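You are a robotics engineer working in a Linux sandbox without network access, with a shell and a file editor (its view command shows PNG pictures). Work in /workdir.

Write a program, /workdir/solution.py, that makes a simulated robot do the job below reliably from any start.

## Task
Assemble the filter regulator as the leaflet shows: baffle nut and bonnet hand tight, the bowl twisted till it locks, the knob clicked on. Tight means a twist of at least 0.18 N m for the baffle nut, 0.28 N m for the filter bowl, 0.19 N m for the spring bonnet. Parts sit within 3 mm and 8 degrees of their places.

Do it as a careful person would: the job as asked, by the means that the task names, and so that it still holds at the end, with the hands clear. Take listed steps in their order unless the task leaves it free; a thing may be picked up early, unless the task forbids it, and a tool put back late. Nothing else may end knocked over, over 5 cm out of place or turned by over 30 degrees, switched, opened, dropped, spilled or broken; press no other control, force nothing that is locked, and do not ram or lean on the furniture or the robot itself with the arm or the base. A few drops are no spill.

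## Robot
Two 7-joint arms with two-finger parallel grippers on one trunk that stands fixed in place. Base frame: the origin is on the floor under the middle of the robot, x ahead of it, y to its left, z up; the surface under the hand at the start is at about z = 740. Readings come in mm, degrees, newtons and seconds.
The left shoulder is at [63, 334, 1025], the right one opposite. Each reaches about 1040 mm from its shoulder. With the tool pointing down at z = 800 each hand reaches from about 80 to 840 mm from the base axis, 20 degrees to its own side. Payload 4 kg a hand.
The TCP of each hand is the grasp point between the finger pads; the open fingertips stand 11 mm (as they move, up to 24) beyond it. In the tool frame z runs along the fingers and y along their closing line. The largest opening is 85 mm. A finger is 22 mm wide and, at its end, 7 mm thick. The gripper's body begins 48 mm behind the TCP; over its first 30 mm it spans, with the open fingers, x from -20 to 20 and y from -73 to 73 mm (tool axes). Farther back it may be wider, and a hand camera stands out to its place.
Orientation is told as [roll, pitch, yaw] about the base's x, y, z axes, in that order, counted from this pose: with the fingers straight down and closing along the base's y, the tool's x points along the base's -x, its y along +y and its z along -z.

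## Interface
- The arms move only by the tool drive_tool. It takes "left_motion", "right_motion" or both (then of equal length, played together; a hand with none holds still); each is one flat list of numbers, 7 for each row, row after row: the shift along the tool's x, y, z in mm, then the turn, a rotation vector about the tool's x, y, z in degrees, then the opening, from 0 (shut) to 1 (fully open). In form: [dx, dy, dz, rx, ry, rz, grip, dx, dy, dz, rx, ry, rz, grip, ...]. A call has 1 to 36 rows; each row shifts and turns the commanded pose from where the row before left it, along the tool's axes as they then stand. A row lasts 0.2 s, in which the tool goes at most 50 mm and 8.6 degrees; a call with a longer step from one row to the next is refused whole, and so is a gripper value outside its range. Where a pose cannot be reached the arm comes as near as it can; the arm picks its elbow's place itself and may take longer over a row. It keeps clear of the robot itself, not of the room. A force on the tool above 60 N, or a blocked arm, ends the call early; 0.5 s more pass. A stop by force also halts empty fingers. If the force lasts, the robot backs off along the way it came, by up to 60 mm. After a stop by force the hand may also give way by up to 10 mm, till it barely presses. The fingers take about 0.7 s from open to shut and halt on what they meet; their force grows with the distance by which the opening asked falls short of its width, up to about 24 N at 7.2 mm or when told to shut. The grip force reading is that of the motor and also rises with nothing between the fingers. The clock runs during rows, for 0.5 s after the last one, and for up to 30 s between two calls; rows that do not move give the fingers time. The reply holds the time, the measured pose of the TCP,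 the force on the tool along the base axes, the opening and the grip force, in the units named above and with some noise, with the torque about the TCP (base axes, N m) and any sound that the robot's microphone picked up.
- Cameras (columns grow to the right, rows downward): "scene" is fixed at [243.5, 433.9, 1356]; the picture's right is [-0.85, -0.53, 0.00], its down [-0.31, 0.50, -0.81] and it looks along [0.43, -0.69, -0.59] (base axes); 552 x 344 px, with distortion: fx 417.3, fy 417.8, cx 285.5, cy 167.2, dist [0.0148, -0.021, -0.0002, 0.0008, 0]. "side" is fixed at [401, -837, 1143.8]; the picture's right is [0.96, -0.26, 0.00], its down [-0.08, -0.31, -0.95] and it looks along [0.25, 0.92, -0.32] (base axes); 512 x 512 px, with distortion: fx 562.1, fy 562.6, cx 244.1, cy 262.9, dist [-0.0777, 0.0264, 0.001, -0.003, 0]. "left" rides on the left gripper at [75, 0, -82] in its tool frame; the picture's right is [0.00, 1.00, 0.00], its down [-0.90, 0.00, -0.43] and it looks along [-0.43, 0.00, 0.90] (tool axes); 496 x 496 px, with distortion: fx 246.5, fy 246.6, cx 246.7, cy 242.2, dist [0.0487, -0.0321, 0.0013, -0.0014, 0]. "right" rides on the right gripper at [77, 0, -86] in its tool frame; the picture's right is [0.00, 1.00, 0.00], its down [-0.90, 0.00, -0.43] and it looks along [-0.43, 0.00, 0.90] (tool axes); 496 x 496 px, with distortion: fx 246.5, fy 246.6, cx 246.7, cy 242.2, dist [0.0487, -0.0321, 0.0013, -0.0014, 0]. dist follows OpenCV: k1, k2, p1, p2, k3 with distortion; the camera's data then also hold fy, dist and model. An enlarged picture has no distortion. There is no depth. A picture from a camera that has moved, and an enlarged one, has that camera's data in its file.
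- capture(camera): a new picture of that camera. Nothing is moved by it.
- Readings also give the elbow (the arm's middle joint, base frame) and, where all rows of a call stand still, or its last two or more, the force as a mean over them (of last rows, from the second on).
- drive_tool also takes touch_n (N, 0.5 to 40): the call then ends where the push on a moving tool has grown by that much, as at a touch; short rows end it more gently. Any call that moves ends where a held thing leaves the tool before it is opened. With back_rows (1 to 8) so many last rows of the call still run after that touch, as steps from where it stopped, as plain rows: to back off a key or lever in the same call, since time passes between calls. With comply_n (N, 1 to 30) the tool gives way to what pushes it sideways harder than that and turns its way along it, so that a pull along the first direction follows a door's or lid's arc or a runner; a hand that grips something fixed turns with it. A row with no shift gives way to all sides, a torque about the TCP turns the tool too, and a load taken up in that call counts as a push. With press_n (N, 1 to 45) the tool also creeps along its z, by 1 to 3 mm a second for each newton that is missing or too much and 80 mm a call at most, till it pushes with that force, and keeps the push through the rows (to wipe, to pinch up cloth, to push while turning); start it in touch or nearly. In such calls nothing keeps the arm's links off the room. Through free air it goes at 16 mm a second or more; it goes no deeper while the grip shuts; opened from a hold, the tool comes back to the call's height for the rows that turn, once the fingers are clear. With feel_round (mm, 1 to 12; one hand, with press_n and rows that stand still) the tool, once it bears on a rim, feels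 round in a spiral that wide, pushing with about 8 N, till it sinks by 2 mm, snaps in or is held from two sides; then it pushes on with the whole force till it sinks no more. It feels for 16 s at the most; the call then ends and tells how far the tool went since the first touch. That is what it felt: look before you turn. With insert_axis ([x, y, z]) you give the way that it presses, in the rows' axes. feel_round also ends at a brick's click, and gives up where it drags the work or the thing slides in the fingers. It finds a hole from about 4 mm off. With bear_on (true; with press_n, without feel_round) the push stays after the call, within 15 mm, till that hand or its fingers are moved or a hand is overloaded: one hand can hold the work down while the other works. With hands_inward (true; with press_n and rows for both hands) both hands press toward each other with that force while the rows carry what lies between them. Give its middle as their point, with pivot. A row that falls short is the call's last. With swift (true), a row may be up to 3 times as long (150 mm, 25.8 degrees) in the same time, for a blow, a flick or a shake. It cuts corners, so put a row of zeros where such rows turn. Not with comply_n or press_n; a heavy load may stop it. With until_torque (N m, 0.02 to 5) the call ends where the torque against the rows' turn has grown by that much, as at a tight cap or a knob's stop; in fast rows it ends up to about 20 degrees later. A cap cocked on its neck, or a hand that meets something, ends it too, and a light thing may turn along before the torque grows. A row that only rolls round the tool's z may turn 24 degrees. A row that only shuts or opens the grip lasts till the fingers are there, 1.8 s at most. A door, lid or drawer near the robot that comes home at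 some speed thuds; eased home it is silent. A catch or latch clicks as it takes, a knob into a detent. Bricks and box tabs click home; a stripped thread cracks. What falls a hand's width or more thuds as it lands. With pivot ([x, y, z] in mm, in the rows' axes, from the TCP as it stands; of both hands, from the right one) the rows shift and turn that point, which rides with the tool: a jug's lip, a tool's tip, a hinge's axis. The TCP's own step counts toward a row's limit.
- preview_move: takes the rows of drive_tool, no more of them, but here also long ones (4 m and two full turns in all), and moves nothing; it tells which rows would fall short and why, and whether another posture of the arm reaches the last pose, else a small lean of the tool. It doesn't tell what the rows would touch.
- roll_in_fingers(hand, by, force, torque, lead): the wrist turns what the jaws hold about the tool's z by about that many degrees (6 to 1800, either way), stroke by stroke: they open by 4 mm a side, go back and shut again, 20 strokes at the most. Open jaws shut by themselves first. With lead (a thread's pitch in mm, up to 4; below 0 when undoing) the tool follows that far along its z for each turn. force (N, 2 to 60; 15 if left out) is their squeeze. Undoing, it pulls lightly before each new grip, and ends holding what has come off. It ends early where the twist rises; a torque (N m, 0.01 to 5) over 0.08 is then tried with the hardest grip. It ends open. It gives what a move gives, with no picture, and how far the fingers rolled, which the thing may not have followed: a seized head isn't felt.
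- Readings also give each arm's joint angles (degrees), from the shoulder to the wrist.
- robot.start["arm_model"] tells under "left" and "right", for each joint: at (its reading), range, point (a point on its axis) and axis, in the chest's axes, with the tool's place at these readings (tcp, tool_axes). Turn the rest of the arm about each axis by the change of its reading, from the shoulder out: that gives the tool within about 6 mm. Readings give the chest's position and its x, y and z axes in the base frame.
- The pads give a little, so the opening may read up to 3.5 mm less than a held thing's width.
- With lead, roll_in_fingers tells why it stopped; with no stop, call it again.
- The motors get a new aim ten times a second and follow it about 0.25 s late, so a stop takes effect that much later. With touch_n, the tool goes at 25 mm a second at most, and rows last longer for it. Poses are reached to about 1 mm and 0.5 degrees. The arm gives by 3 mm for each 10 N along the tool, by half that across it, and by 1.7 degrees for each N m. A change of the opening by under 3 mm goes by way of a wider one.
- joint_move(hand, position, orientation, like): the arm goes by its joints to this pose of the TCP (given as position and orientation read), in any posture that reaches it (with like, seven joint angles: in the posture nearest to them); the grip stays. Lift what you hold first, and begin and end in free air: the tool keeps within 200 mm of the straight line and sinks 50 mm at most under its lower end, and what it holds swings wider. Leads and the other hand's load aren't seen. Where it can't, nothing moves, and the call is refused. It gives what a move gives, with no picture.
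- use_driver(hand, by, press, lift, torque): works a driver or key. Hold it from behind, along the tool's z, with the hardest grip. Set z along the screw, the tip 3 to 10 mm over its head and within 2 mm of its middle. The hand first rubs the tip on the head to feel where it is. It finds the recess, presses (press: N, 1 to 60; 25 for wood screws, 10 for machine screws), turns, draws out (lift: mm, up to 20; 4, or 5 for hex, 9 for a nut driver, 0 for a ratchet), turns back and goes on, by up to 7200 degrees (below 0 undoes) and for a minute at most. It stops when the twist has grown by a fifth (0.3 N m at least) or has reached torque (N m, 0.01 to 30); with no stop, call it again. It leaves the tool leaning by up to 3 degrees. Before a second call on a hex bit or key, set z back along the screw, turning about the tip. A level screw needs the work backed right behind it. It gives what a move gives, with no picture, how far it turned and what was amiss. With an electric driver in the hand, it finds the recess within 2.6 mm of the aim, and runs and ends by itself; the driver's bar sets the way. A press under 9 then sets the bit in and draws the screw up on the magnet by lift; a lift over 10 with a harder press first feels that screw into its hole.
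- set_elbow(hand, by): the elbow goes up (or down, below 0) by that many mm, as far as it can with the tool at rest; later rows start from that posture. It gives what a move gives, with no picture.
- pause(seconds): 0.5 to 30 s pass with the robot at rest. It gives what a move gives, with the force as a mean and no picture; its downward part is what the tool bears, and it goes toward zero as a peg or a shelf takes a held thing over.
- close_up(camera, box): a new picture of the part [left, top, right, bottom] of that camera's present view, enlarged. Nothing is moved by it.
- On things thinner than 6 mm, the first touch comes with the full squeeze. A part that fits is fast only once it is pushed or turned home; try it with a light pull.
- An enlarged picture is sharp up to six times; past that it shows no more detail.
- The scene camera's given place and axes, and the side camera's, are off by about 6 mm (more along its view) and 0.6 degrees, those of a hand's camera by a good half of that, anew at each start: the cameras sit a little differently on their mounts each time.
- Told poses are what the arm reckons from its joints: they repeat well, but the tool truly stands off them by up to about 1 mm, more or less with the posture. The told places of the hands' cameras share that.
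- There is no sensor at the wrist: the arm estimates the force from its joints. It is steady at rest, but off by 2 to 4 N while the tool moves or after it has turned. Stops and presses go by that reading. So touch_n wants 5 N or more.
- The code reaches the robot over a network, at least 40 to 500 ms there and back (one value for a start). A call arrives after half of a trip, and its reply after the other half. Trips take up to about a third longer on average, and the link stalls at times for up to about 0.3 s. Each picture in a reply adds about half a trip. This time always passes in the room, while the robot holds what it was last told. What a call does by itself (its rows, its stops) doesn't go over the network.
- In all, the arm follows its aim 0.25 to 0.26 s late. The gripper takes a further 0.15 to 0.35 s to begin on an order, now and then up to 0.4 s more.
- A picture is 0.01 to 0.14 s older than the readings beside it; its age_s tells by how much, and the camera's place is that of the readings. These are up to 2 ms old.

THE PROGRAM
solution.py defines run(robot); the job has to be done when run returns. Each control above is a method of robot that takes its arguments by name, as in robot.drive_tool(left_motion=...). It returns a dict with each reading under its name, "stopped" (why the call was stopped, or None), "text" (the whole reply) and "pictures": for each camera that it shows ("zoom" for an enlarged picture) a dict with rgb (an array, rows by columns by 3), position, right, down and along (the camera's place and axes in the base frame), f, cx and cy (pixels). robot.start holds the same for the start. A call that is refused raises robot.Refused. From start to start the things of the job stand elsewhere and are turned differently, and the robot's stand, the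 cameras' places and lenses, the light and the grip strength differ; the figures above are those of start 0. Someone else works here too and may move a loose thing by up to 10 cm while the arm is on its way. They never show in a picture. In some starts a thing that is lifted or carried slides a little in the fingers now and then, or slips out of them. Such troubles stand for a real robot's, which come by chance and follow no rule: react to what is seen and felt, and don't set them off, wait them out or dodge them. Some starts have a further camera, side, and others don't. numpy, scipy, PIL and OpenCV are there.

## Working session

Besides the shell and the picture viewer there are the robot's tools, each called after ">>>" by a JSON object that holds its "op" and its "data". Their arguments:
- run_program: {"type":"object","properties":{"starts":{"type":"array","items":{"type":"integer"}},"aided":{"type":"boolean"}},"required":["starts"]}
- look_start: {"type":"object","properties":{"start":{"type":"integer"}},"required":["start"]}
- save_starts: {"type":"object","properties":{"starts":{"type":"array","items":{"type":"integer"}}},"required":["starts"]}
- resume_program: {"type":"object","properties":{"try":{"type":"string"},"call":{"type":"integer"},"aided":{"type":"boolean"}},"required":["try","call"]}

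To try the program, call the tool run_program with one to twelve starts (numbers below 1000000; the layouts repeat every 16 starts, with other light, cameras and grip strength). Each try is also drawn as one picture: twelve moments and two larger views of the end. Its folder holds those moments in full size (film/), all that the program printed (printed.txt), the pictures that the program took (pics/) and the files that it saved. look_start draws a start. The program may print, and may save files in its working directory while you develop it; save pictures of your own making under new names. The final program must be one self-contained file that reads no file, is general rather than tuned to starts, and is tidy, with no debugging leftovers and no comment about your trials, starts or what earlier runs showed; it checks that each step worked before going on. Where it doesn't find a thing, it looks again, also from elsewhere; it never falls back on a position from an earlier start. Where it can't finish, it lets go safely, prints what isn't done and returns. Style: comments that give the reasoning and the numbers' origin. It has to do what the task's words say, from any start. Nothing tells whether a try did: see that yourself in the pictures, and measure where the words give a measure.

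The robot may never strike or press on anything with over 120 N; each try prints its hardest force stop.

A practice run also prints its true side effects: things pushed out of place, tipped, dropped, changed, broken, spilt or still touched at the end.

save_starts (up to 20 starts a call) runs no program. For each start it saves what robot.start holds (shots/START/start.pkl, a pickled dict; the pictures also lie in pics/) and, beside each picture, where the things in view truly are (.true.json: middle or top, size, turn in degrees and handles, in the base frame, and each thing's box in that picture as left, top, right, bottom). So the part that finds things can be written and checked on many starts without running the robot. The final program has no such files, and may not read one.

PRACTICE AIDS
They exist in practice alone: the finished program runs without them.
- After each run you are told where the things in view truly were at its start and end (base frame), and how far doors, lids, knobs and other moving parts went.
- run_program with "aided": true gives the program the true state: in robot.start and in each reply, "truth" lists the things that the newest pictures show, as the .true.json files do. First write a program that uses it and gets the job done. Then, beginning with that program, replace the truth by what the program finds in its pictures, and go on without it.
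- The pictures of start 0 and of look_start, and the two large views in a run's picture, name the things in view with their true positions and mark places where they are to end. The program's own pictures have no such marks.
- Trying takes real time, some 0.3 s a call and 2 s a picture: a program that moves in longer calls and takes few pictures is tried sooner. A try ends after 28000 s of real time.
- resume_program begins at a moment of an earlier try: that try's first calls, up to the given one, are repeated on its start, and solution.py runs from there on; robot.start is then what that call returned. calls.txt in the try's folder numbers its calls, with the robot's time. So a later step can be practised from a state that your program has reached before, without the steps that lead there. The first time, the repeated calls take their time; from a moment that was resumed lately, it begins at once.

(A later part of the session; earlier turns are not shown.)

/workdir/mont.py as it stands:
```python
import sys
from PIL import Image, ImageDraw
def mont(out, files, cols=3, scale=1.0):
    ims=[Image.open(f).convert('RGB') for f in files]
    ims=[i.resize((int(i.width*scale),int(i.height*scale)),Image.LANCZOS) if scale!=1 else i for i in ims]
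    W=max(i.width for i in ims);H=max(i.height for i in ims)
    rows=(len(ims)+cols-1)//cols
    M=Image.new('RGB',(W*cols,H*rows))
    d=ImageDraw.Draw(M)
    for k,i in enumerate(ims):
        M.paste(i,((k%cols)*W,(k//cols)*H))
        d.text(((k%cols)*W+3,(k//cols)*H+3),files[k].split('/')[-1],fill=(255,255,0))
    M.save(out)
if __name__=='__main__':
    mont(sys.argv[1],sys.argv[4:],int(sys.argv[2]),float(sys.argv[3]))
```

```bash
cd /workdir; cat src/7_job.py
```

```text
# ---------------------------------------------------------------- the job

# From the first places the two cameras together see the whole bench; the others look behind tall things.
LOOKOUTS = [(630, 170, 1030), (540, 260, 1030), (680, 300, 1000), (560, 130, 960)]
PARKED = (440, 420, 1020)
PATIENCE = 14  # mishaps before giving up


class Job:
    def __init__(self, robot):
        readings = dict(robot.start)
        self.hands = [Hand(robot, side, readings) for side in ("left", "right")]
        self.bench = Bench()
        self.todo = list(PARTS)  # a twisted part stays on this list till it is tight
        self.grips = []  # those of the present move
        self.site = None  # where the head is to stand
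        self.offered = None  # a part that was taken over the head, but has not been seen in its socket yet

    # ---- looking

    def survey(self):
        """Find the head and every loose part, from other places too if something that is needed doesn't show."""
        loads = [hand.load for hand in self.hands]
        wanted = [part for part in (HEAD, *self.todo) if part not in (*self.bench.fitted, *loads, self.offered)]
        for x, y, z in LOOKOUTS:
            for hand in sorted(self.hands, key=lambda hand: hand.sign * hand.aim.p[1]):  # the inner one makes way
                hand.opening = hand.opening if hand.load else 85.0
                hand.fly(hand.within_reach(upright([x, hand.sign * y, z], 0)))
            for hand in self.hands:
                if not hand.calibrated and not hand.load:
                    hand.find_own_fingers()
            self.bench.survey({hand: hand.look_at_bench() for hand in self.hands}, wanted)
            if all(part in self.bench.places for part in wanted):
                return

    def take_turn(self, hand):
        """The other hand gets out of the way."""
        for other in self.hands:
            if other is not hand:
                other.fly(upright(np.multiply(PARKED, [1, other.sign, 1]), 0))

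    def level_camera(self, hand):
        """Find the camera's tilt on its mount, which puts the head elsewhere as the hand sinks toward it.

        Half a degree would shift the stud's tip by half the nut's play. The head also gives the bench's height.
        """
        self.take_turn(hand)
        head, views = self.bench.places[HEAD], []
        high = hand.within_reach(upright(head.p + 250 * Z, 0))
        for goal in (high, high.moved(-110 * Z)):
            hand.move(goal)
            views.append(hand.close_up(head.out(HEAD.skin), 12))
        mount = hand.mount
        for _ in range(2):
            fits = [self.bench.measure(hand, HEAD, head, view, reach=(4, 4, 3), lift=3, yaws=(-1.5, -0.7, 0, 0.7, 1.5))
                    for view in views]
            if min(quality for _, quality in fits) < 1.6 * FOUND:
                del self.bench.places[HEAD]
                raise Mishap("the head is not where it was")
            (far, _), (head, _) = fits
            travel = views[1].tool.p - views[0].tool.p
            tilt = np.degrees(np.cross(unit(travel + far.p - head.p), unit(travel)))
            mount = Pose(R=turn(tilt @ hand.pose.R)) * mount  # about the fingers, whose place in the picture is known
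            for view in views:
                view.eye = view.tool * mount
            DEV.log("level", hand.side, tilt, head.p[2])  # DEV
        rise = (BENCH - head.p[2]) * Z
        hand.mount, hand.offset, hand.aim, hand.levelled = mount, hand.offset + rise, hand.aim.moved(rise), True

    def measure_load(self, hand, view):
        """A part never sits quite where it was aimed at, and it may have slid since."""
        part = hand.load
        guess = view.tool * hand.held
        pose, quality = self.bench.measure(hand, part, guess, view, reach=(3, 3, 0), tilt=1)
        # One picture tells little along the line of sight, so another height has to fit clearly better.
        slid = self.bench.measure(hand, part, guess.moved(-2 * Z), view, reach=(4, 4, 6), lift=2, tilt=2)
        if slid[1] > 1.3 * quality:
            pose, quality = slid
        if quality < FOUND:
            raise Mishap(f"the {part.name} does not show where the fingers should hold it")
        hand.held = view.tool.inverse() * pose

    # ---- moving things

    def close_on(self, hand, part, tool):
        """Sink round the part to that pose of the tool and grip it."""
        hand.move(tool.at_height(hand.aim.p[2]))
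        if hand.move(tool, step=5, touch_n=8):
            raise Mishap(f"the fingers met something beside the {part.name}")
        hand.set_opening(0)
        if not hand.holds(part):
            raise Mishap(f"the fingers closed on {hand.width:.0f} mm, not on the {part.name}")

    def pick(self, part, grip):
        hand, self.grips = grip.hand, [grip]
        self.take_turn(hand)
        hand.opening = spread(part)
        hand.fly(grip.tool.moved((part.height - part.tip + 15) * Z))
        place = self.bench.confirm(hand, part)
        self.close_on(hand, part, gripping(part, place, grip.tool.R, grip.along))
        hand.load, hand.held = part, hand.pose.inverse() * place
        hand.held.p[1] = 0  # the fingers have centred it
        del self.bench.places[part]
        hand.shift(12 * Z, step=6)

    def carry(self, hand, goal):
        """Take the load to that pose of the tool, 15 mm over whatever comes within 20 mm of it or the gripper."""
        path = [hand.aim] + hand.between(hand.aim.at_height(goal.p[2]), goal, 15)
        points = np.vstack([hull(hand.width), hand.held.out(hand.load.foot)])
        columns, heights = columns_of(self.bench.things(hand.load)), []
        for pose in path:
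            P = pose.at_height(0).out(points)[:, None]
            near = across(P[..., :2] - columns[:, :2]) < columns[:, 2] + 20
            heights.append(np.max(columns[:, 3] + 15 - P[..., 2], where=near, initial=BENCH + 15 - P[..., 2].min()))
        # Rising begins two steps early and sinking ends as late, since the arm cuts corners.
        hand.move(*[pose.at_height(z) for pose, z in zip(path, maximum_filter1d(heights, 5))], goal, step=22)

    def put_down(self, hand, place):
        """Stand the load at that place, feeling for the bench."""
        part, goal = hand.load, place * hand.held.inverse()
        self.carry(hand, goal.moved(12 * Z))
        hand.move(goal.moved(-2 * Z), step=2, touch_n=6)
        self.bench.places[part] = Pose((hand.pose * hand.held).at_height(BENCH).p, place.R)
        hand.release(12)
        hand.shift((part.height - part.tip + 10) * Z, step=15)

    def put_aside(self, hand):
        part = hand.load
        place = Pose((hand.aim * hand.held).at_height(BENCH).p)
        hand.held = Pose(hand.held.p, hand.aim.R.T)  # it is round, so its yaw is of no account
        tool = place * hand.held.inverse()
        self.put_down(hand, place.moved(choose_spot(self.bench, self.hands, hand, part, tool, self.site, self.todo)))

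    def shift_part(self, part, goal=None, depth=0):
        """Move the head to its goal, or a part to a better spot; if it is hemmed in, its neighbour goes first."""
        grip = best_grip(self.bench, self.hands, part, self.bench.places[part], LEANS, goal)
        if grip is None:
            raise Mishap(f"the {part.name} is out of reach")
        if grip.gap < 2 and grip.nearest is not HEAD and grip.nearest in self.bench.places and depth < 2:
            return self.shift_part(grip.nearest, depth=depth + 1)
        if grip.gap < -1:
            raise Mishap(f"the fingers have no room round the {part.name}")
        DEV.log("shift", part.name, grip.hand.side, "lean", grip.lean, "gap", grip.gap)  # DEV
        self.pick(part, grip)
        if goal:
            self.put_down(grip.hand, goal)
        else:
            self.put_aside(grip.hand)

    # ---- assembling

    def line_up(self, hand, part):
        """Measure the load and the head in one picture, so that the camera's errors cancel."""
        load, head = hand.pose * hand.held, self.bench.places[HEAD]
        view = hand.close_up(np.vstack([load.out(part.skin), head.out(circle(28, TOP, 6)[0] + part.socket * X)]), 6)
        self.measure_load(hand, view)
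        self.bench.confirm(hand, HEAD, view)

    def lower(self, hand, part, height, gain=1.0, **options):
        """Take the load's foot to that height over its socket; gain is the share of the sideways error mended."""
        error = self.bench.on_head(part, height).p - (hand.pose * hand.held).p
        DEV.log("error", error)  # DEV
        return hand.shift(error * [gain, gain, 1], **options)

    def foot_height(self, hand):
        return (hand.pose * hand.held).p[2] - BENCH

    def insert(self, hand, part):
        """From above its socket, lower the load to where it is let go. False if it catches on the way."""
        self.line_up(hand, part)
        if self.foot_height(hand) > part.mouth + 14:
            self.lower(hand, part, part.clear + 4)
            if self.lower(hand, part, part.mouth + 7, 0.5, step=5, touch_n=6):
                return False
            self.line_up(hand, part)
        for gap in (5, 3.5, 2):  # the joints stick by some tenths of a mm, so the aim is mended while they move
            self.lower(hand, part, part.mouth + gap, 0.8)
        hand.heard = ""
        if not part.twist and part.rest > part.seat:  # it drops the last bit
            self.lower(hand, part, part.rest, 0.5, step=3, touch_n=6)
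        else:
            if part.mouth < part.rest + 8 or not self.lower(hand, part, part.rest + 4, 0.5, step=3, touch_n=6):
                self.lower(hand, part, part.rest - 3, 0.3, step=1.5, touch_n=6)
        if self.foot_height(hand) > part.rest + 1 or part.snap and not hand.heard:  # a firmer push takes it home
            self.lower(hand, part, part.rest - 8 * bool(part.snap), 0, step=1, touch_n=part.snap or 6)
        DEV.log("foot at", self.foot_height(hand), hand.heard)  # DEV
        return self.foot_height(hand) < part.rest + 2

    def set_on(self, part, grip):
        hand = grip.hand
        self.pick(part, grip)
        others = Bench()
        others.failed = self.bench.failed
        others.places = {other: pose for other, pose in self.bench.things().items()
                         if other is not HEAD and (other in self.bench.places or other.socket != part.socket)}
        self.grips.append(best_grip(others, [hand], part, self.bench.on_head(part, part.rest)))
        R = self.grips[-1].tool.R
        self.offered = part
        self.carry(hand, Pose(self.bench.on_head(part, part.clear + 10).p - R @ hand.held.p, R))
        for _ in range(3):
            if self.insert(hand, part):
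                break
            self.lower(hand, part, max(self.foot_height(hand), part.mouth) + 7, 0, step=5)
        else:
            raise Mishap(f"the {part.name} does not go on")
        hand.release(min(8, 0.7 * part.grip))  # the poppet's fingers have little room in the boss
        hand.shift((part.height - part.tip + 15) * Z, step=10)
        hand.set_opening(spread(part) + 10)
        self.accept(hand, part)

    def inspect(self, hand, part):
        """Look at a part in its socket. Returns its pose, after checking that it is down as far as it should be."""
        self.bench.fitted.pop(part, None)
        self.offered = part
        low, high = part.seat, part.rest if part.twist else part.seat
        guess = self.bench.on_head(part, high)
        view = hand.close_up(np.vstack([guess.out(part.skin), guess.at_height(BENCH + TOP).out(circle(28, 0, 6)[0])]), 6)
        self.bench.confirm(hand, HEAD, view, [(part.shape, guess)])
        fits = [self.bench.measure(hand, part, self.bench.on_head(part, z), view, reach=(3, 3, 0)) for z in {low, high}]
        pose, quality = max(fits, key=lambda found: found[1])
        # The picture puts it on a line of sight; where that line passes the socket's axis tells its height.
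        sight, off = pose.out(0.7 * part.height * Z) - view.eye.p, pose.p - self.bench.on_head(part, 0).p
        off -= sight * (off[:2] @ sight[:2]) / (sight[:2] @ sight[:2])
        DEV.log("inspect", off)  # DEV
        if quality < FOUND or across(off) > 2.5 or not low - 4 < off[2] < high + 4:  # its play alone makes 2 mm
            raise Mishap(f"the {part.name} is not seated")
        self.bench.fitted[part], self.offered = np.clip(off[2], low, high), None
        return self.bench.on_head(part, self.bench.fitted[part])

    def accept(self, hand, part):
        self.inspect(hand, part)
        if not part.twist:
            self.todo.remove(part)

    def look_into_socket(self, part):
        """After a mishap over the head, the part may be in its place all the same; if not, it is sought anew."""
        over = self.bench.on_head(part, max(part.rest + part.height + 45, 125)).p
        hand = max(self.hands, key=lambda hand: hand.slack(over))
        self.take_turn(hand)
        hand.fly(upright(over, 0))
        try:
            self.accept(hand, part)
        finally:
            self.offered = None

    def hold_head(self, hand, part):
        self.take_turn(hand)
        hand.opening = 80.0
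        hand.fly(holding(self.bench.places[HEAD], part) * Pose(-APPROACH * Z))
        hold = holding(self.bench.confirm(hand, HEAD), part)
        hand.move(hold * Pose((10 - APPROACH) * Z))
        if hand.move(hold, step=5, touch_n=10):
            raise Mishap("the holding hand met something")
        hand.set_opening(0)
        if not hand.holds(HEAD):
            raise Mishap("the holding hand missed the head")

    def run_down(self, hand, part, lowest):
        """Spin the part down its thread till it resists; with the part home, the tool is at the lowest height."""
        height, wrist = hand.aim.p[2], hand.read("joint angles")[6]
        left = 360 * ((height - lowest) / part.pitch + 1)  # a turn to spare
        for _ in range(5):  # a call ends after a minute, which is two turns or more
            reply = hand.call("roll_in_fingers", hand=hand.side, by=round(min(left, 1080)), force=20,
                              lead=float(part.pitch), torque=round(1.4 * part.twist, 2))
            left, height = left - reply["fingers rolled"], height - part.pitch * reply["fingers rolled"] / 360
            if reply["stopped"] or left < 60:
                break
        hand.aim, hand.opening = hand.pose, hand.width
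        # The wrist may stand at the end of its range, where the yaw no longer tells which way is back.
        hand.twist(hand.sign * (wrist - hand.read("joint angles")[6]), 20)
        hand.move(hand.aim.at_height(max(height, lowest)))

    def wind(self, hand, part):
        """Turn on with the hardest grip till the part has resisted with its twist three times; returns that twist.

        The torque reading drifts with the wrist's roll, by up to 0.007 N m a degree, so the same way is first
        gone with open fingers. It also scatters by 0.06, which is added to the twist that is asked.
        """
        hand.twist(6, 6)  # the joint's friction then leans the same way in all readings
        idle = np.polyfit(np.arange(0, 49, 6), [hand.twist(6, 6) for _ in range(9)], 1)
        hand.twist(-54, 18)
        hand.twist(6, 6)
        hand.set_opening(0)
        if not hand.holds(part):
            raise Mishap(f"the fingers closed on {hand.width:.0f} mm, not on the {part.name}")
        turned, step, twists = 0, 3, []
        while turned < 48 and len(twists) < 3:
            turned += step
            twist = hand.twist(step, 3) - np.polyval(idle, turned)
            DEV.log("twist", twist)  # DEV
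            enough = twist > part.twist + 0.06
            twists, step = twists + [twist] * int(enough), 1 if enough else 3  # no more strain than it needs
        hand.release()
        return np.median(twists) if len(twists) == 3 else None

    def tighten(self, part):
        head = self.bench.places[HEAD]
        worker, holder = self.hands if part.socket * head.R[1, 0] > 0 else self.hands[::-1]
        self.hold_head(holder, part)
        # Clockwise lowers the yaw, so the worker starts high in its range and has 200 degrees to go.
        yaw = 200 if worker.sign > 0 else 0
        worker.opening = spread(part) + 10
        worker.fly(upright(self.bench.on_head(part, part.rest + part.height + 30).p, yaw))
        place = self.inspect(worker, part)
        # The nut is thin and the element below it narrower, so the fingers take it farther up their pads.
        tool = gripping(part, place.moved(-4 * Z * (part is NUT)), worker.aim.R)
        lowest = tool.p[2] - (self.bench.fitted[part] - part.seat)
        worker.opening = spread(part)
        self.close_on(worker, part, tool)
        worker.shift(-2.5 * Z)  # the arm's give turns this into a push of 5 N, for the thread or the lugs to catch
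        worker.twist(180 if part.pitch else 105, 8)  # the lock takes a quarter turn
        worker.release()
        worker.move(worker.aim.at_height(max(tool.p[2] - part.pitch / 2, lowest)))
        for _ in range(4):
            if part.pitch:
                worker.move(upright(worker.aim.p, yaw - 90))
                self.run_down(worker, part, lowest)
            worker.move(upright(worker.aim.p, yaw - 90))
            twist = self.wind(worker, part)
            if twist:
                break
        else:
            raise Mishap(f"the {part.name} does not get tight")
        worker.shift((part.height - part.tip + 20) * Z, step=10)
        stands = self.inspect(worker, part).p[2] - BENCH - part.seat
        if stands > 3.5:
            raise Mishap(f"the {part.name} is stuck {stands:.0f} mm above its seat")
        self.bench.fitted[part] = part.seat
        self.todo.remove(part)
        print(f"The {part.name} is tight: {twist:.2f} N m measured, {part.twist} asked.")
        self.withdraw(worker, holder)

    # ---- the whole

    def withdraw(self, *hands):
        """Let go of the head and back out of the work; a load stays in the fingers."""
        for hand in sorted(hands, key=lambda hand: hand.aim.R[2, 2]):  # an upright hand before a leaning one
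            for _ in range(3):
                try:
                    if hand.aim.p[2] < BENCH + TRAVEL - 5:
                        if not hand.load and hand.opening < hand.width:
                            hand.release(20 if hand.width > 50 else 8)
                        if hand.aim.R[2, 2] > -0.8:
                            hand.move(hand.within_reach(hand.aim * Pose(-APPROACH * Z)), step=15)
                        hand.move(hand.within_reach(hand.aim.at_height(BENCH + TRAVEL)), step=15)
                    break
                except Mishap as mishap:
                    print(f"While backing off, {mishap}.")

    def next_move(self):
        """Look, and do the one thing that is due."""
        DEV.state(self)  # DEV
        self.survey()
        for hand in self.hands:
            if hand.load:
                self.offered = None
                self.take_turn(hand)
                return self.put_aside(hand)
        part = self.todo[0]
        for needed in (HEAD, part):
            if needed not in (*self.bench.places, *self.bench.fitted, self.offered):
                raise Mishap(f"the {needed.name} is nowhere to be seen")
        if part is self.offered:
            return self.look_into_socket(part)
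        self.site, in_the_way = choose_site(self.bench, self.hands, self.todo)
        DEV.log("site", self.site.p, bearing(self.site.R[:, 0]), [p.name for p in in_the_way])  # DEV
        if in_the_way:
            return self.shift_part(in_the_way[0])
        if self.site is not self.bench.places[HEAD]:
            return self.shift_part(HEAD, self.site)
        for hand in self.hands:
            if not hand.levelled:
                self.level_camera(hand)
        if part in self.bench.fitted:
            return self.tighten(part)
        socket = self.bench.on_head(part, 0).p
        grip = best_grip(self.bench, [hand for hand in self.hands if hand.reaches(socket)],
                         part, self.bench.places[part])
        if grip is None or grip.gap < 2:
            return self.shift_part(part)
        DEV.log("set on", part.name, grip.hand.side, "gap", grip.gap)  # DEV
        self.set_on(part, grip)

    def work(self):
        mishaps = 0
        for _ in range(80):  # a job takes some twenty moves
            if not self.todo or mishaps > PATIENCE:
                break
            try:
                self.grips = []
                self.next_move()
            except Mishap as mishap:
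                print(f"Looking again: {mishap}.")
                DEV.log("MISHAP", str(mishap))  # DEV
                mishaps += 1
                self.bench.failed += self.grips
                self.withdraw(*self.hands)
        self.finish()

    def finish(self):
        self.withdraw(*self.hands)
        for hand in self.hands:
            try:
                if hand.load:
                    self.put_aside(hand)
                hand.opening = 85.0
                hand.fly(upright(np.multiply(PARKED, [1, hand.sign, 1]), 0))
            except Mishap as mishap:
                print(f"The {hand.side} hand could not be parked: {mishap}.")
        print("Not done: " + ", ".join(part.name for part in self.todo) + "." if self.todo
              else "The filter regulator is assembled.")


def run(robot):
    Job(robot).work()
```

```bash
cd /workdir; cat dev/devtools.py; cat dev/sm.py; cat dev/ed.py; cat dev/lib.py; ls runs/020_start7 | head -50; ls runs/020_start7 | wc -l
```

```text
import pickle, re, time, os
class Dev:
    n = 0; k = 0; on = True; truth = {}
    def call(s, hand, name, arguments, reply):
        s.n += 1
        if 'truth' in reply:
            for t in reply['truth']: s.truth[t['name']] = t
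        if name in ('capture', 'close_up') or not s.on: return
        extra = {k: v for k, v in reply.items() if not k.startswith(('left_', 'right_', 'chest', 'left j', 'right j')) and k not in ('text', 'truth', 'pictures', 'time_s') and v is not None and not k.startswith('stopped in')}
        extra = {k[:24]: (re.sub(r'stopped in (row \d+).*as much as was asked.*', r'TOUCH \1', v, flags=re.S)[:200] if isinstance(v, str) else v) for k, v in extra.items()}
        a = {k.replace('_motion', ''): (len(v) // 7 if k.endswith('motion') else v) for k, v in arguments.items()}
        r = hand.read
        with open('calls.log', 'a') as f:
            print(re.sub(r"[,'{}]", '', ' '.join(map(str, (s.n, reply.get('time_s'), name.replace('drive_tool', ''), a, r('position'), 'yaw', r('orientation')[2], 'j', round(r('joint angles')[6]), 'F', r('wrist_force'), 'T', r('torque')[2], 'w', r('width'), *(['g', round(r('grip_force'))] if r('grip_force') > 5 else []), extra)))), file=f)
    def log(s, *a):
        a = [np.round(x, 2).tolist() if isinstance(x, (np.ndarray, float, np.floating)) else x for x in a]
        if not s.on: return print('   #', *a)
        with open('calls.log', 'a') as f: print('   #', *a, file=f)
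    def fit(s, part, view, shape, pose, others, quality, guess):
        s.k += 1
        s.log(f'fit {s.k}', part.name, np.round(pose.p - [0, 0, BENCH], 1), 'd', np.round(pose.p - guess.p, 1), *(['yaw', round(bearing(pose.R[:, 0]), 1)] if part is HEAD else []), *(['tilt', np.round(pose.R[:2, 2] * 57.3, 1)] if pose.R[2, 2] < .99995 else []), 'q', float(quality), *s.true(part, pose))
        if not s.on: return
        im = (255 * (view.rgb / 255.) ** .7).astype('u1')
        for q in seen_edges(view, view.eye, shape, pose, others)[1]:
            cv2.circle(im, tuple(int(v) for v in np.round(q * 8)), 5, (255, 0, 0), -1, cv2.LINE_AA, 3)
        cv2.imwrite(f'f{s.k:03d}.jpg', im[..., ::-1])
        s.keep(f'f{s.k:03d}', view, part=part.name, pose=(pose.p, pose.R), guess=(guess.p, guess.R))
    def true(s, part, pose):
        t = s.truth.get('regulator head' if part is HEAD else part.name)
        return [] if not t else ['| true-fit', np.round(np.r_[t['centre'][:2], t['foot_top_z'][0]] - pose.p, 1), *(['TILT', t['tilt']] if t['tilt'] > 1 else []), *([t['yaw']] if part is HEAD else [])]
    def keep(s, name, v, **extra):
        pickle.dump(dict(rgb=v.rgb.astype('u1'), f=v.f[0], fy=v.f[1], cx=v.centre[0], cy=v.centre[1], **({} if v.dist is None else {'dist': v.dist}), tool=(v.tool.p, v.tool.R), eye=(v.eye.p, v.eye.R), **extra), open(name + '.pkl', 'wb'))
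    def state(s, job):
        import copy
        j = copy.copy(job); j.hands = [copy.copy(h) for h in job.hands]
        j.grips = []; j.bench = copy.copy(j.bench); j.bench.failed = []
        for h in j.hands: h.robot = None; h.readings = None
        enc = lambda o: ('part', o.name) if isinstance(o, Part) else ('pose', o.p, o.R) if isinstance(o, Pose) else ('dict', [(enc(k), enc(v)) for k, v in o.items()]) if isinstance(o, dict) else ('list', [enc(v) for v in o]) if isinstance(o, list) else (type(o).__name__, enc(o.__dict__)) if isinstance(o, (Hand, Bench, Job)) else ('raw', o)
        pickle.dump(enc(j), open(f's{s.n:04d}.pkl', 'wb')); s.log('STATE', s.n)
    def restore(s, robot, path):
        def dec(t):
            k = t[0]
            if k == 'part': return {p.name: p for p in [HEAD] + PARTS}[t[1]]
            if k == 'pose': return Pose(t[1], t[2])
            if k == 'dict': return {dec(a): dec(b) for a, b in t[1]}
            if k == 'list': return [dec(v) for v in t[1]]
            if k == 'raw': return t[1]
            o = object.__new__({'Hand': Hand, 'Bench': Bench, 'Job': Job}[k]); o.__dict__.update(dec(t[1])); return o
        job = dec(pickle.load(open(path, 'rb'))); readings = dict(robot.start)
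        for h in job.hands: h.robot = robot; h.readings = readings
        s.n = int(path[-8:-4]); return job
DEV = Dev()
import sys,re
for d in sys.argv[1:]:
    print('==',d); out=''; L=open(f'{d}/calls.log').read().split('\n'); held=False; n=0
    for i,l in enumerate(L):
        m=re.match(r'(\d+) ',l)
        if m: n=int(m[1])
        if '# set on' in l or '# shift' in l: out+=f'\n{n} '+l.strip()[2:].replace(' 8.0','')
        elif '# foot at' in l: out+=' FOOT '+l.split('at')[1].strip()
        elif '# inspect' in l: out+=' I'+l.split('inspect')[1].strip().replace(' ','')
        elif 'MISHAP' in l: out+=f'\n{n} !! '+l.split('MISHAP')[1]
        elif '# level' in l: out+=' L'+l.split('level')[1].replace(' ','')
        elif 'roll_in' in l: out+=' R'+re.search(r'rolled: (\d+)',l)[1]+('s' if 'stopped' in l else '')
        elif '# twist' in l: out+=' '+l.split()[-1].replace('0.','.')
        elif '# slid' in l or '# note' in l: out+=' '+l.strip()[2:]
        elif '# fit' in l and '# fit' in L[i+1] and ' head ' in L[i+2] and ' head ' not in l and l.split()[3]==L[i+1].split()[3] and float(re.search(r'\[.*?, .*?, (.*?)\]',l)[1])>20:
            f=lambda l:(re.search(r' d (\[.*?\])',l)[1].replace(' ','')+re.search(r' q ([\d.]+)',l)[1][1:])
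            qa,qb=[float(re.search(r' q ([\d.]+)',x)[1]) for x in (l,L[i+1])]
            out+=' H'+(f(l) if qb<=1.3*qa else f'SLID({qa})'+f(L[i+1]))
        if 'heard' in l and 'snap' not in l: out+=f' <{n}:'+l.split('heard')[1].strip()+'>'
    print(out)
def sub(f, a, b):
    f='/workdir/src/'+f if '/' not in f else f
    s=open(f).read(); assert s.count(a)==1, (f, a, s.count(a)); open(f,'w').write(s.replace(a,b))
def between(f, a, b, new):
    f='/workdir/src/'+f if '/' not in f else f
    s=open(f).read(); assert s.count(a)==1, (f, a, s.count(a)); i=s.index(a); j=s.index(b,i) if b else len(s); open(f,'w').write(s[:i]+new+s[j:])
import glob,pickle,sys,time
exec(''.join(open(f).read() for f in sorted(glob.glob('/workdir/src/*.py'))+['/workdir/dev/devtools.py']))
DEV.on=False
np.set_printoptions(precision=2,suppress=True,linewidth=170)
from PIL import Image
def loadd(f):
    p=pickle.load(open(f,'rb')); tool=Pose(*p['tool']); v=View(p,tool,tool.inverse()*Pose(*p['eye'])); v.extra=p; return v
def overlay(view,shape,pose,others=(),k=1.):
    im=cv2.resize((255*(view.rgb/255.)**.7).astype('u1'),None,fx=k,fy=k,interpolation=cv2.INTER_CUBIC)
    for q in seen_edges(view,view.eye,shape,pose,others)[1]: cv2.circle(im,tuple(np.round(((q+.5)*k-.5)*8).astype(int)),6,(255,0,0),-1,cv2.LINE_AA,3)
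    return im
def save(ims,cols,f='/workdir/pics/m1.png'):
    H=max(i.shape[0] for i in ims);W=max(i.shape[1] for i in ims);rows=(len(ims)+cols-1)//cols
    M=np.zeros((rows*H,cols*W,3),'u1')
    for k,i in enumerate(ims):M[k//cols*H:k//cols*H+i.shape[0],k%cols*W:k%cols*W+i.shape[1]]=i if i.ndim==3 else i[...,None]
    Image.fromarray(M).save(f)
NAMES={p.name:p for p in PARTS}; NAMES['regulator head']=HEAD; NAMES['head']=HEAD
def true_pose(t): return Pose([*t['centre'][:2],740],turn([0,0,t['yaw']]) if 'head' in t['name'] else None)
def bench_of(v):
    P=grid(10,130,200,0)+[650,0,BENCH]; return np.median(sample(v.tint,v.project(P)),0)
calls.log
calls.txt
f001.jpg
f001.pkl
f002.jpg
f002.pkl
f003.jpg
f003.pkl
f004.jpg
f004.pkl
f005.jpg
f005.pkl
f006.jpg
f006.pkl
f007.jpg
f007.pkl
f008.jpg
f008.pkl
f009.jpg
f009.pkl
f010.jpg
f010.pkl
f011.jpg
f011.pkl
f012.jpg
f012.pkl
f013.jpg
f013.pkl
f014.jpg
f014.pkl
f015.jpg
f015.pkl
f016.jpg
f016.pkl
f017.jpg
f017.pkl
f018.jpg
f018.pkl
f019.jpg
f019.pkl
f020.jpg
f020.pkl
f021.jpg
f021.pkl
f022.jpg
f022.pkl
f023.jpg
f023.pkl
f024.jpg
f024.pkl
817
```

```bash
cd /workdir; grep -n "MISHAP" runs/020_start7/calls.log | head; awk '$1>=445 && $1<=470' runs/020_start7/calls.log | cut -c1-220 | head -60
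```

```text
599:   # MISHAP the spring bonnet is not seated
636:   # MISHAP the spring bonnet is not seated
673:   # MISHAP the spring bonnet is not seated
710:   # MISHAP the spring bonnet is not seated
747:   # MISHAP the spring bonnet is not seated
784:   # MISHAP the spring bonnet is not seated
821:   # MISHAP the spring bonnet is not seated
858:   # MISHAP the spring bonnet is not seated
895:   # MISHAP the spring bonnet is not seated
932:   # MISHAP the spring bonnet is not seated
445 874.3  right: 6 [499.3 69.0 871.1] yaw 0.1 j 103 F [0.4 0.7 -2.5] T -0.15 w 37.1 
446 876.0  right: 2 [499.3 68.9 871.0] yaw 0.0 j 103 F [-0.3 0.7 -1.9] T -0.12 w 51.1 
448 880.1  right: 11 [629.8 -170.7 1030.4] yaw 0.0 j 137 F [0.3 1.0 -1.1] T -0.01 w 85.3 
449 883.0  left: 11 [629.2 169.5 1030.5] yaw -0.1 j 140 F [-0.3 1.1 -2.5] T -0.08 w 85.3 
454 889.2  left: 11 [439.6 420.5 1020.2] yaw -0.1 j 149 F [-0.4 0.4 -1.6] T -0.11 w 85.3 
455 893.5  right: 16 [499.1 -82.3 900.7] yaw -90.4 j 48 F [0.1 0.2 -2.0] T 0.01 w 79.9 
456 898.0  right: 19 touch_n: 14 [499.3 -82.0 810.8] yaw -90.3 j 48 F [0.9 0.2 2.1] T 0.1 w 79.9 
458 901.3  right: 2 [498.7 -73.0 804.1] yaw -89.5 j 48 F [-0.8 0.7 1.5] T -0.11 w 79.9 
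459 904.6  right: 13 touch_n: 10 [498.8 -34.3 765.4] yaw -89.5 j 45 F [2.8 -0.9 -0.8] T 0.36 w 79.9 
460 906.9  right: 2 [499.3 -34.6 765.7] yaw -89.5 j 45 F [1.9 0.8 -1.7] T 0.03 w 56.2 g 33 
461 913.8  left: 29 [498.9 70.2 901.5] yaw -160.0 j -64 F [-0.3 4.6 0.8] T 0.04 w 51.1 
462 916.3  left: 9 touch_n: 14 [499.1 70.0 862.7] yaw -160.1 j -64 F [0.3 -2.6 -0.6] T 0.06 w 51.1 
464 919.0  left: 2 [499.2 70.0 862.9] yaw -160.1 j -64 F [0.6 -3.1 -0.6] T 0.0 w 71.3 
465 920.5  left: 4 [499.8 70.7 901.5] yaw -160.1 j -63 F [0.9 -2.5 -0.8] T 0.02 w 71.3 
466 922.0  right: 2 [498.9 -34.5 765.3] yaw -90.0 j 45 F [1.2 1.2 -0.7] T 0.17 w 76.7 
467 924.0  right: 6 [499.0 -79.7 811.6] yaw -89.9 j 48 F [0.5 1.1 -0.7] T 0.02 w 76.7 
468 926.1  right: 7 [498.3 -80.0 900.0] yaw -90.0 j 47 F [3.0 0.6 -0.6] T 0.2 w 76.7 
469 933.2  left: 30 [630.2 169.9 1030.3] yaw 0.1 j 141 F [-0.8 -4.4 -0.9] T -0.15 w 85.3 
470 937.7  right: 17 [630.3 -170.0 1029.5] yaw 0.1 j 138 F [-0.3 -1.5 -0.9] T -0.25 w 85.3 
```

```bash
cd /workdir; sed -n 560,640p runs/020_start7/calls.log | grep '#' | cut -c1-200; echo; grep -n -B8 "MISHAP" runs/020_start4/calls.log | grep '#' | cut -c1-200 | tail -22
```

```text
   # fit 177 spring bonnet [499.9, 68.3, 53.2] d [0.1, 0.1, 0.0] q 0.53 | true-fit [0.1, -0.3, -0.2]
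   # fit 178 spring bonnet [499.7, 68.2, 53.5] d [-0.1, -0.1, 2.4] q 0.56 | true-fit [0.3, -0.2, -0.5]
   # fit 179 head [499.7, 28.4, 0.0] d [0.5, 0.3, -0.0] yaw 90.0 q 0.63 | true-fit [0.3, -0.4, -0.0] 90.0
   # error [-0.0, 0.12, -2.2]
   # error [0.1, 0.22, -1.7]
   # error [-0.2, 0.12, -0.8]
   # error [-0.2, 0.12, -11.0]
   # foot at 41.12 
   # fit 180 head [499.8, 28.4, 0.0] d [0.0, -0.0, -0.0] yaw 90.0 q 0.63 | true-fit [0.2, 0.6, -0.0] 90.0
   # fit 181 spring bonnet [499.7, 68.5, 41.0] d [-0.0, 0.0, 0.0] q 0.51 | true-fit [0.3, 0.5, -0.0]
   # fit 182 spring bonnet [501.6, 68.3, 36.0] d [1.9, -0.1, 0.0] q 0.2 | true-fit [-1.6, 0.7, 5.0]
   # inspect [-0.0, 0.04, 40.9]
   # STATE 447
   # fit 183 head [499.8, 28.3, 0.0] d [0.0, -0.1, -0.0] yaw 89.8 q 0.53 | true-fit [0.2, 0.7, -0.0] 90.0
   # fit 184 setting knob [666.3, -260.3, -0.0] d [-0.0, -0.0, -0.0] q 0.72 | true-fit [-0.3, 0.3, 0.0]
   # site [499.79, 28.27, 740.0] 89.77 []
   # fit 185 head [498.9, 30.1, 0.0] d [-0.9, 1.9, 0.0] yaw 90.0 q 0.45 | true-fit [1.1, -1.1, -0.0] 90.0
   # fit 186 head [498.0, 29.1, 0.0] d [-0.9, -1.0, -0.0] yaw 90.0 q 0.54 | true-fit [2.0, -1.1, -0.0] 90.0
   # fit 187 spring bonnet [498.5, 68.8, 41.0] d [0.5, -0.2, 0.0] q 0.21 | true-fit [1.5, -0.8, -0.0]
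   # fit 188 spring bonnet [497.1, 68.3, 36.0] d [-0.8, -0.8, -0.0] q 0.12 | true-fit [2.9, -0.3, 5.0]
   # inspect [0.15, -0.38, 40.38]
   # MISHAP the spring bonnet is not seated
   # STATE 468
   # fit 189 head [498.9, 27.8, 0.0] d [0.9, -1.2, -0.0] yaw 89.9 q 0.33 | true-fit [0.1, 1.2, -0.0] 89.0
   # fit 190 setting knob [666.4, -260.3, -0.1] d [0.1, 0.0, -0.0] q 0.71 | true-fit [-0.4, 0.3, 0.1]
   # fit 191 head [499.4, 28.6, 0.0] d [0.4, 0.8, -0.0] yaw 89.9 q 0.6 | true-fit [-0.4, 0.4, -0.0] 89.0
   # fit 192 spring bonnet [499.4, 68.6, 41.0] d [0.0, 0.0, 0.0] q 0.44 | true-fit [0.6, 0.4, -0.0]
   # fit 193 spring bonnet [500.8, 68.6, 36.0] d [1.3, 0.1, 0.0] q 0.2 | true-fit [-0.8, 0.4, 5.0]
   # inspect [-0.0, 0.03, 41.01]
   # STATE 478
   # fit 194 head [499.2, 28.1, -0.0] d [-0.2, -0.5, -0.0] yaw 89.6 q 0.53 | true-fit [-0.2, 0.9, 0.0] 89.0
   # fit 195 setting knob [666.4, -260.3, -0.1] d [-0.0, -0.0, -0.0] q 0.73 | true-fit [-0.4, 0.3, 0.1]
   # site [499.17, 28.07, 740.0] 89.57 []
   # fit 196 head [498.7, 30.0, -0.0] d [-0.4, 1.9, 0.0] yaw 89.8 q 0.48 | true-fit [0.3, -1.0, 0.0] 89.0
   # fit 197 head [497.7, 29.3, -0.0] d [-1.0, -0.7, -0.0] yaw 89.8 q 0.5 | true-fit [1.3, -1.3, 0.0] 89.0
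   # fit 198 spring bonnet [498.0, 69.0, 41.0] d [0.2, -0.3, 0.0] q 0.21 | true-fit [2.0, -1.0, -0.0]
   # fit 199 spring bonnet [496.7, 68.5, 36.0] d [-1.2, -0.8, 0.0] q 0.13 | true-fit [3.3, -0.5, 5.0]
   # inspect [0.11, -0.28, 40.94]
   # MISHAP the spring bonnet is not seated

605-   # fit 187 head [561.8, -32.6, 0.2] d [-6.2, -2.2, -0.0] yaw 90.2 q 0.56 | true-fit [6.2, 1.6, -0.2] 90.0
606-   # fit 188 spring bonnet [564.6, 6.0, 41.2] d [3.0, -1.4, -0.0] q 0.08 | true-fit [3.4, 3.0, -0.2]
607-   # fit 189 spring bonnet [564.2, 6.7, 36.2] d [2.6, -0.7, 0.0] q 0.1 | true-fit [3.8, 2.3, 4.8]
608-   # inspect [0.53, -1.44, 32.28]
609:   # MISHAP the spring bonnet is not seated
```

```bash
cd /workdir; python3 mont.py pics/m1.png 3 1.0 runs/020_start7/f181.jpg runs/020_start7/f186.jpg runs/020_start7/f187.jpg runs/020_start4/f187.jpg runs/020_start4/f188.jpg runs/020_start7/f185.jpg; sed -n 590,606p runs/020_start4/calls.log | cut -c1-200
```

```text
   # STATE 450
451 828.0  right: 9 [630.5 -170.5 1030.0] yaw -0.1 j 137 F [-0.2 0.8 -1.2] T 0.06 w 84.8 
452 830.8  left: 11 [630.0 170.0 1031.1] yaw 0.1 j 146 F [-2.1 1.5 -3.1] T -0.25 w 85.1 
   # fit 184 head [568.7, -32.5, 0.2] d [0.3, -0.3, -0.0] yaw 89.9 q 0.65 | true-fit [-0.7, 1.5, -0.2] 90.0
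   # fit 185 setting knob [733.9, -160.3, -0.0] d [0.1, -0.1, -0.0] q 0.69 | true-fit [0.1, 1.3, 0.0]
   # site [568.66, -32.51, 740.23] 89.88 []
457 836.1  left: 11 [440.7 420.9 1019.8] yaw 0.1 j 165 F [-1.4 0.0 -2.3] T -0.28 w 85.1 
458 840.3  right: 16 [568.9 -143.1 900.0] yaw -89.8 j 58 F [0.2 -1.5 -2.1] T 0.28 w 79.9 
459 844.7  right: 19 touch_n: 14 [569.0 -141.4 812.1] yaw -89.8 j 60 F [0.2 1.4 1.1] T 0.15 w 79.9 
   # fit 186 head [568.0, -30.5, 0.2] d [-0.7, 2.1, 0.0] yaw 90.2 q 0.47 | true-fit [0.0, -0.5, -0.2] 90.0
461 847.7  right: 2 [568.4 -133.0 805.4] yaw -89.8 j 60 F [0.9 1.6 0.5] T 0.1 w 79.9 
462 850.7  right: 12 touch_n: 10 [569.0 -93.4 766.1] yaw -89.8 j 58 F [-1.8 -0.7 1.5] T -0.19 w 79.9 
463 852.9  right: 2 [568.9 -93.7 766.3] yaw -89.8 j 58 F [0.1 -3.8 1.4] T -0.01 w 56.1 g 40 
464 859.9  left: 29 [568.5 9.9 900.3] yaw -159.9 j -56 F [0.2 2.1 0.0] T -0.02 w 51.2 
465 862.3  left: 9 touch_n: 14 [569.2 10.1 863.2] yaw -160.0 j -57 F [0.7 -1.4 -0.1] T 0.04 w 51.2 
   # fit 187 head [561.8, -32.6, 0.2] d [-6.2, -2.2, -0.0] yaw 90.2 q 0.56 | true-fit [6.2, 1.6, -0.2] 90.0
   # fit 188 spring bonnet [564.6, 6.0, 41.2] d [3.0, -1.4, -0.0] q 0.08 | true-fit [3.4, 3.0, -0.2]
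```

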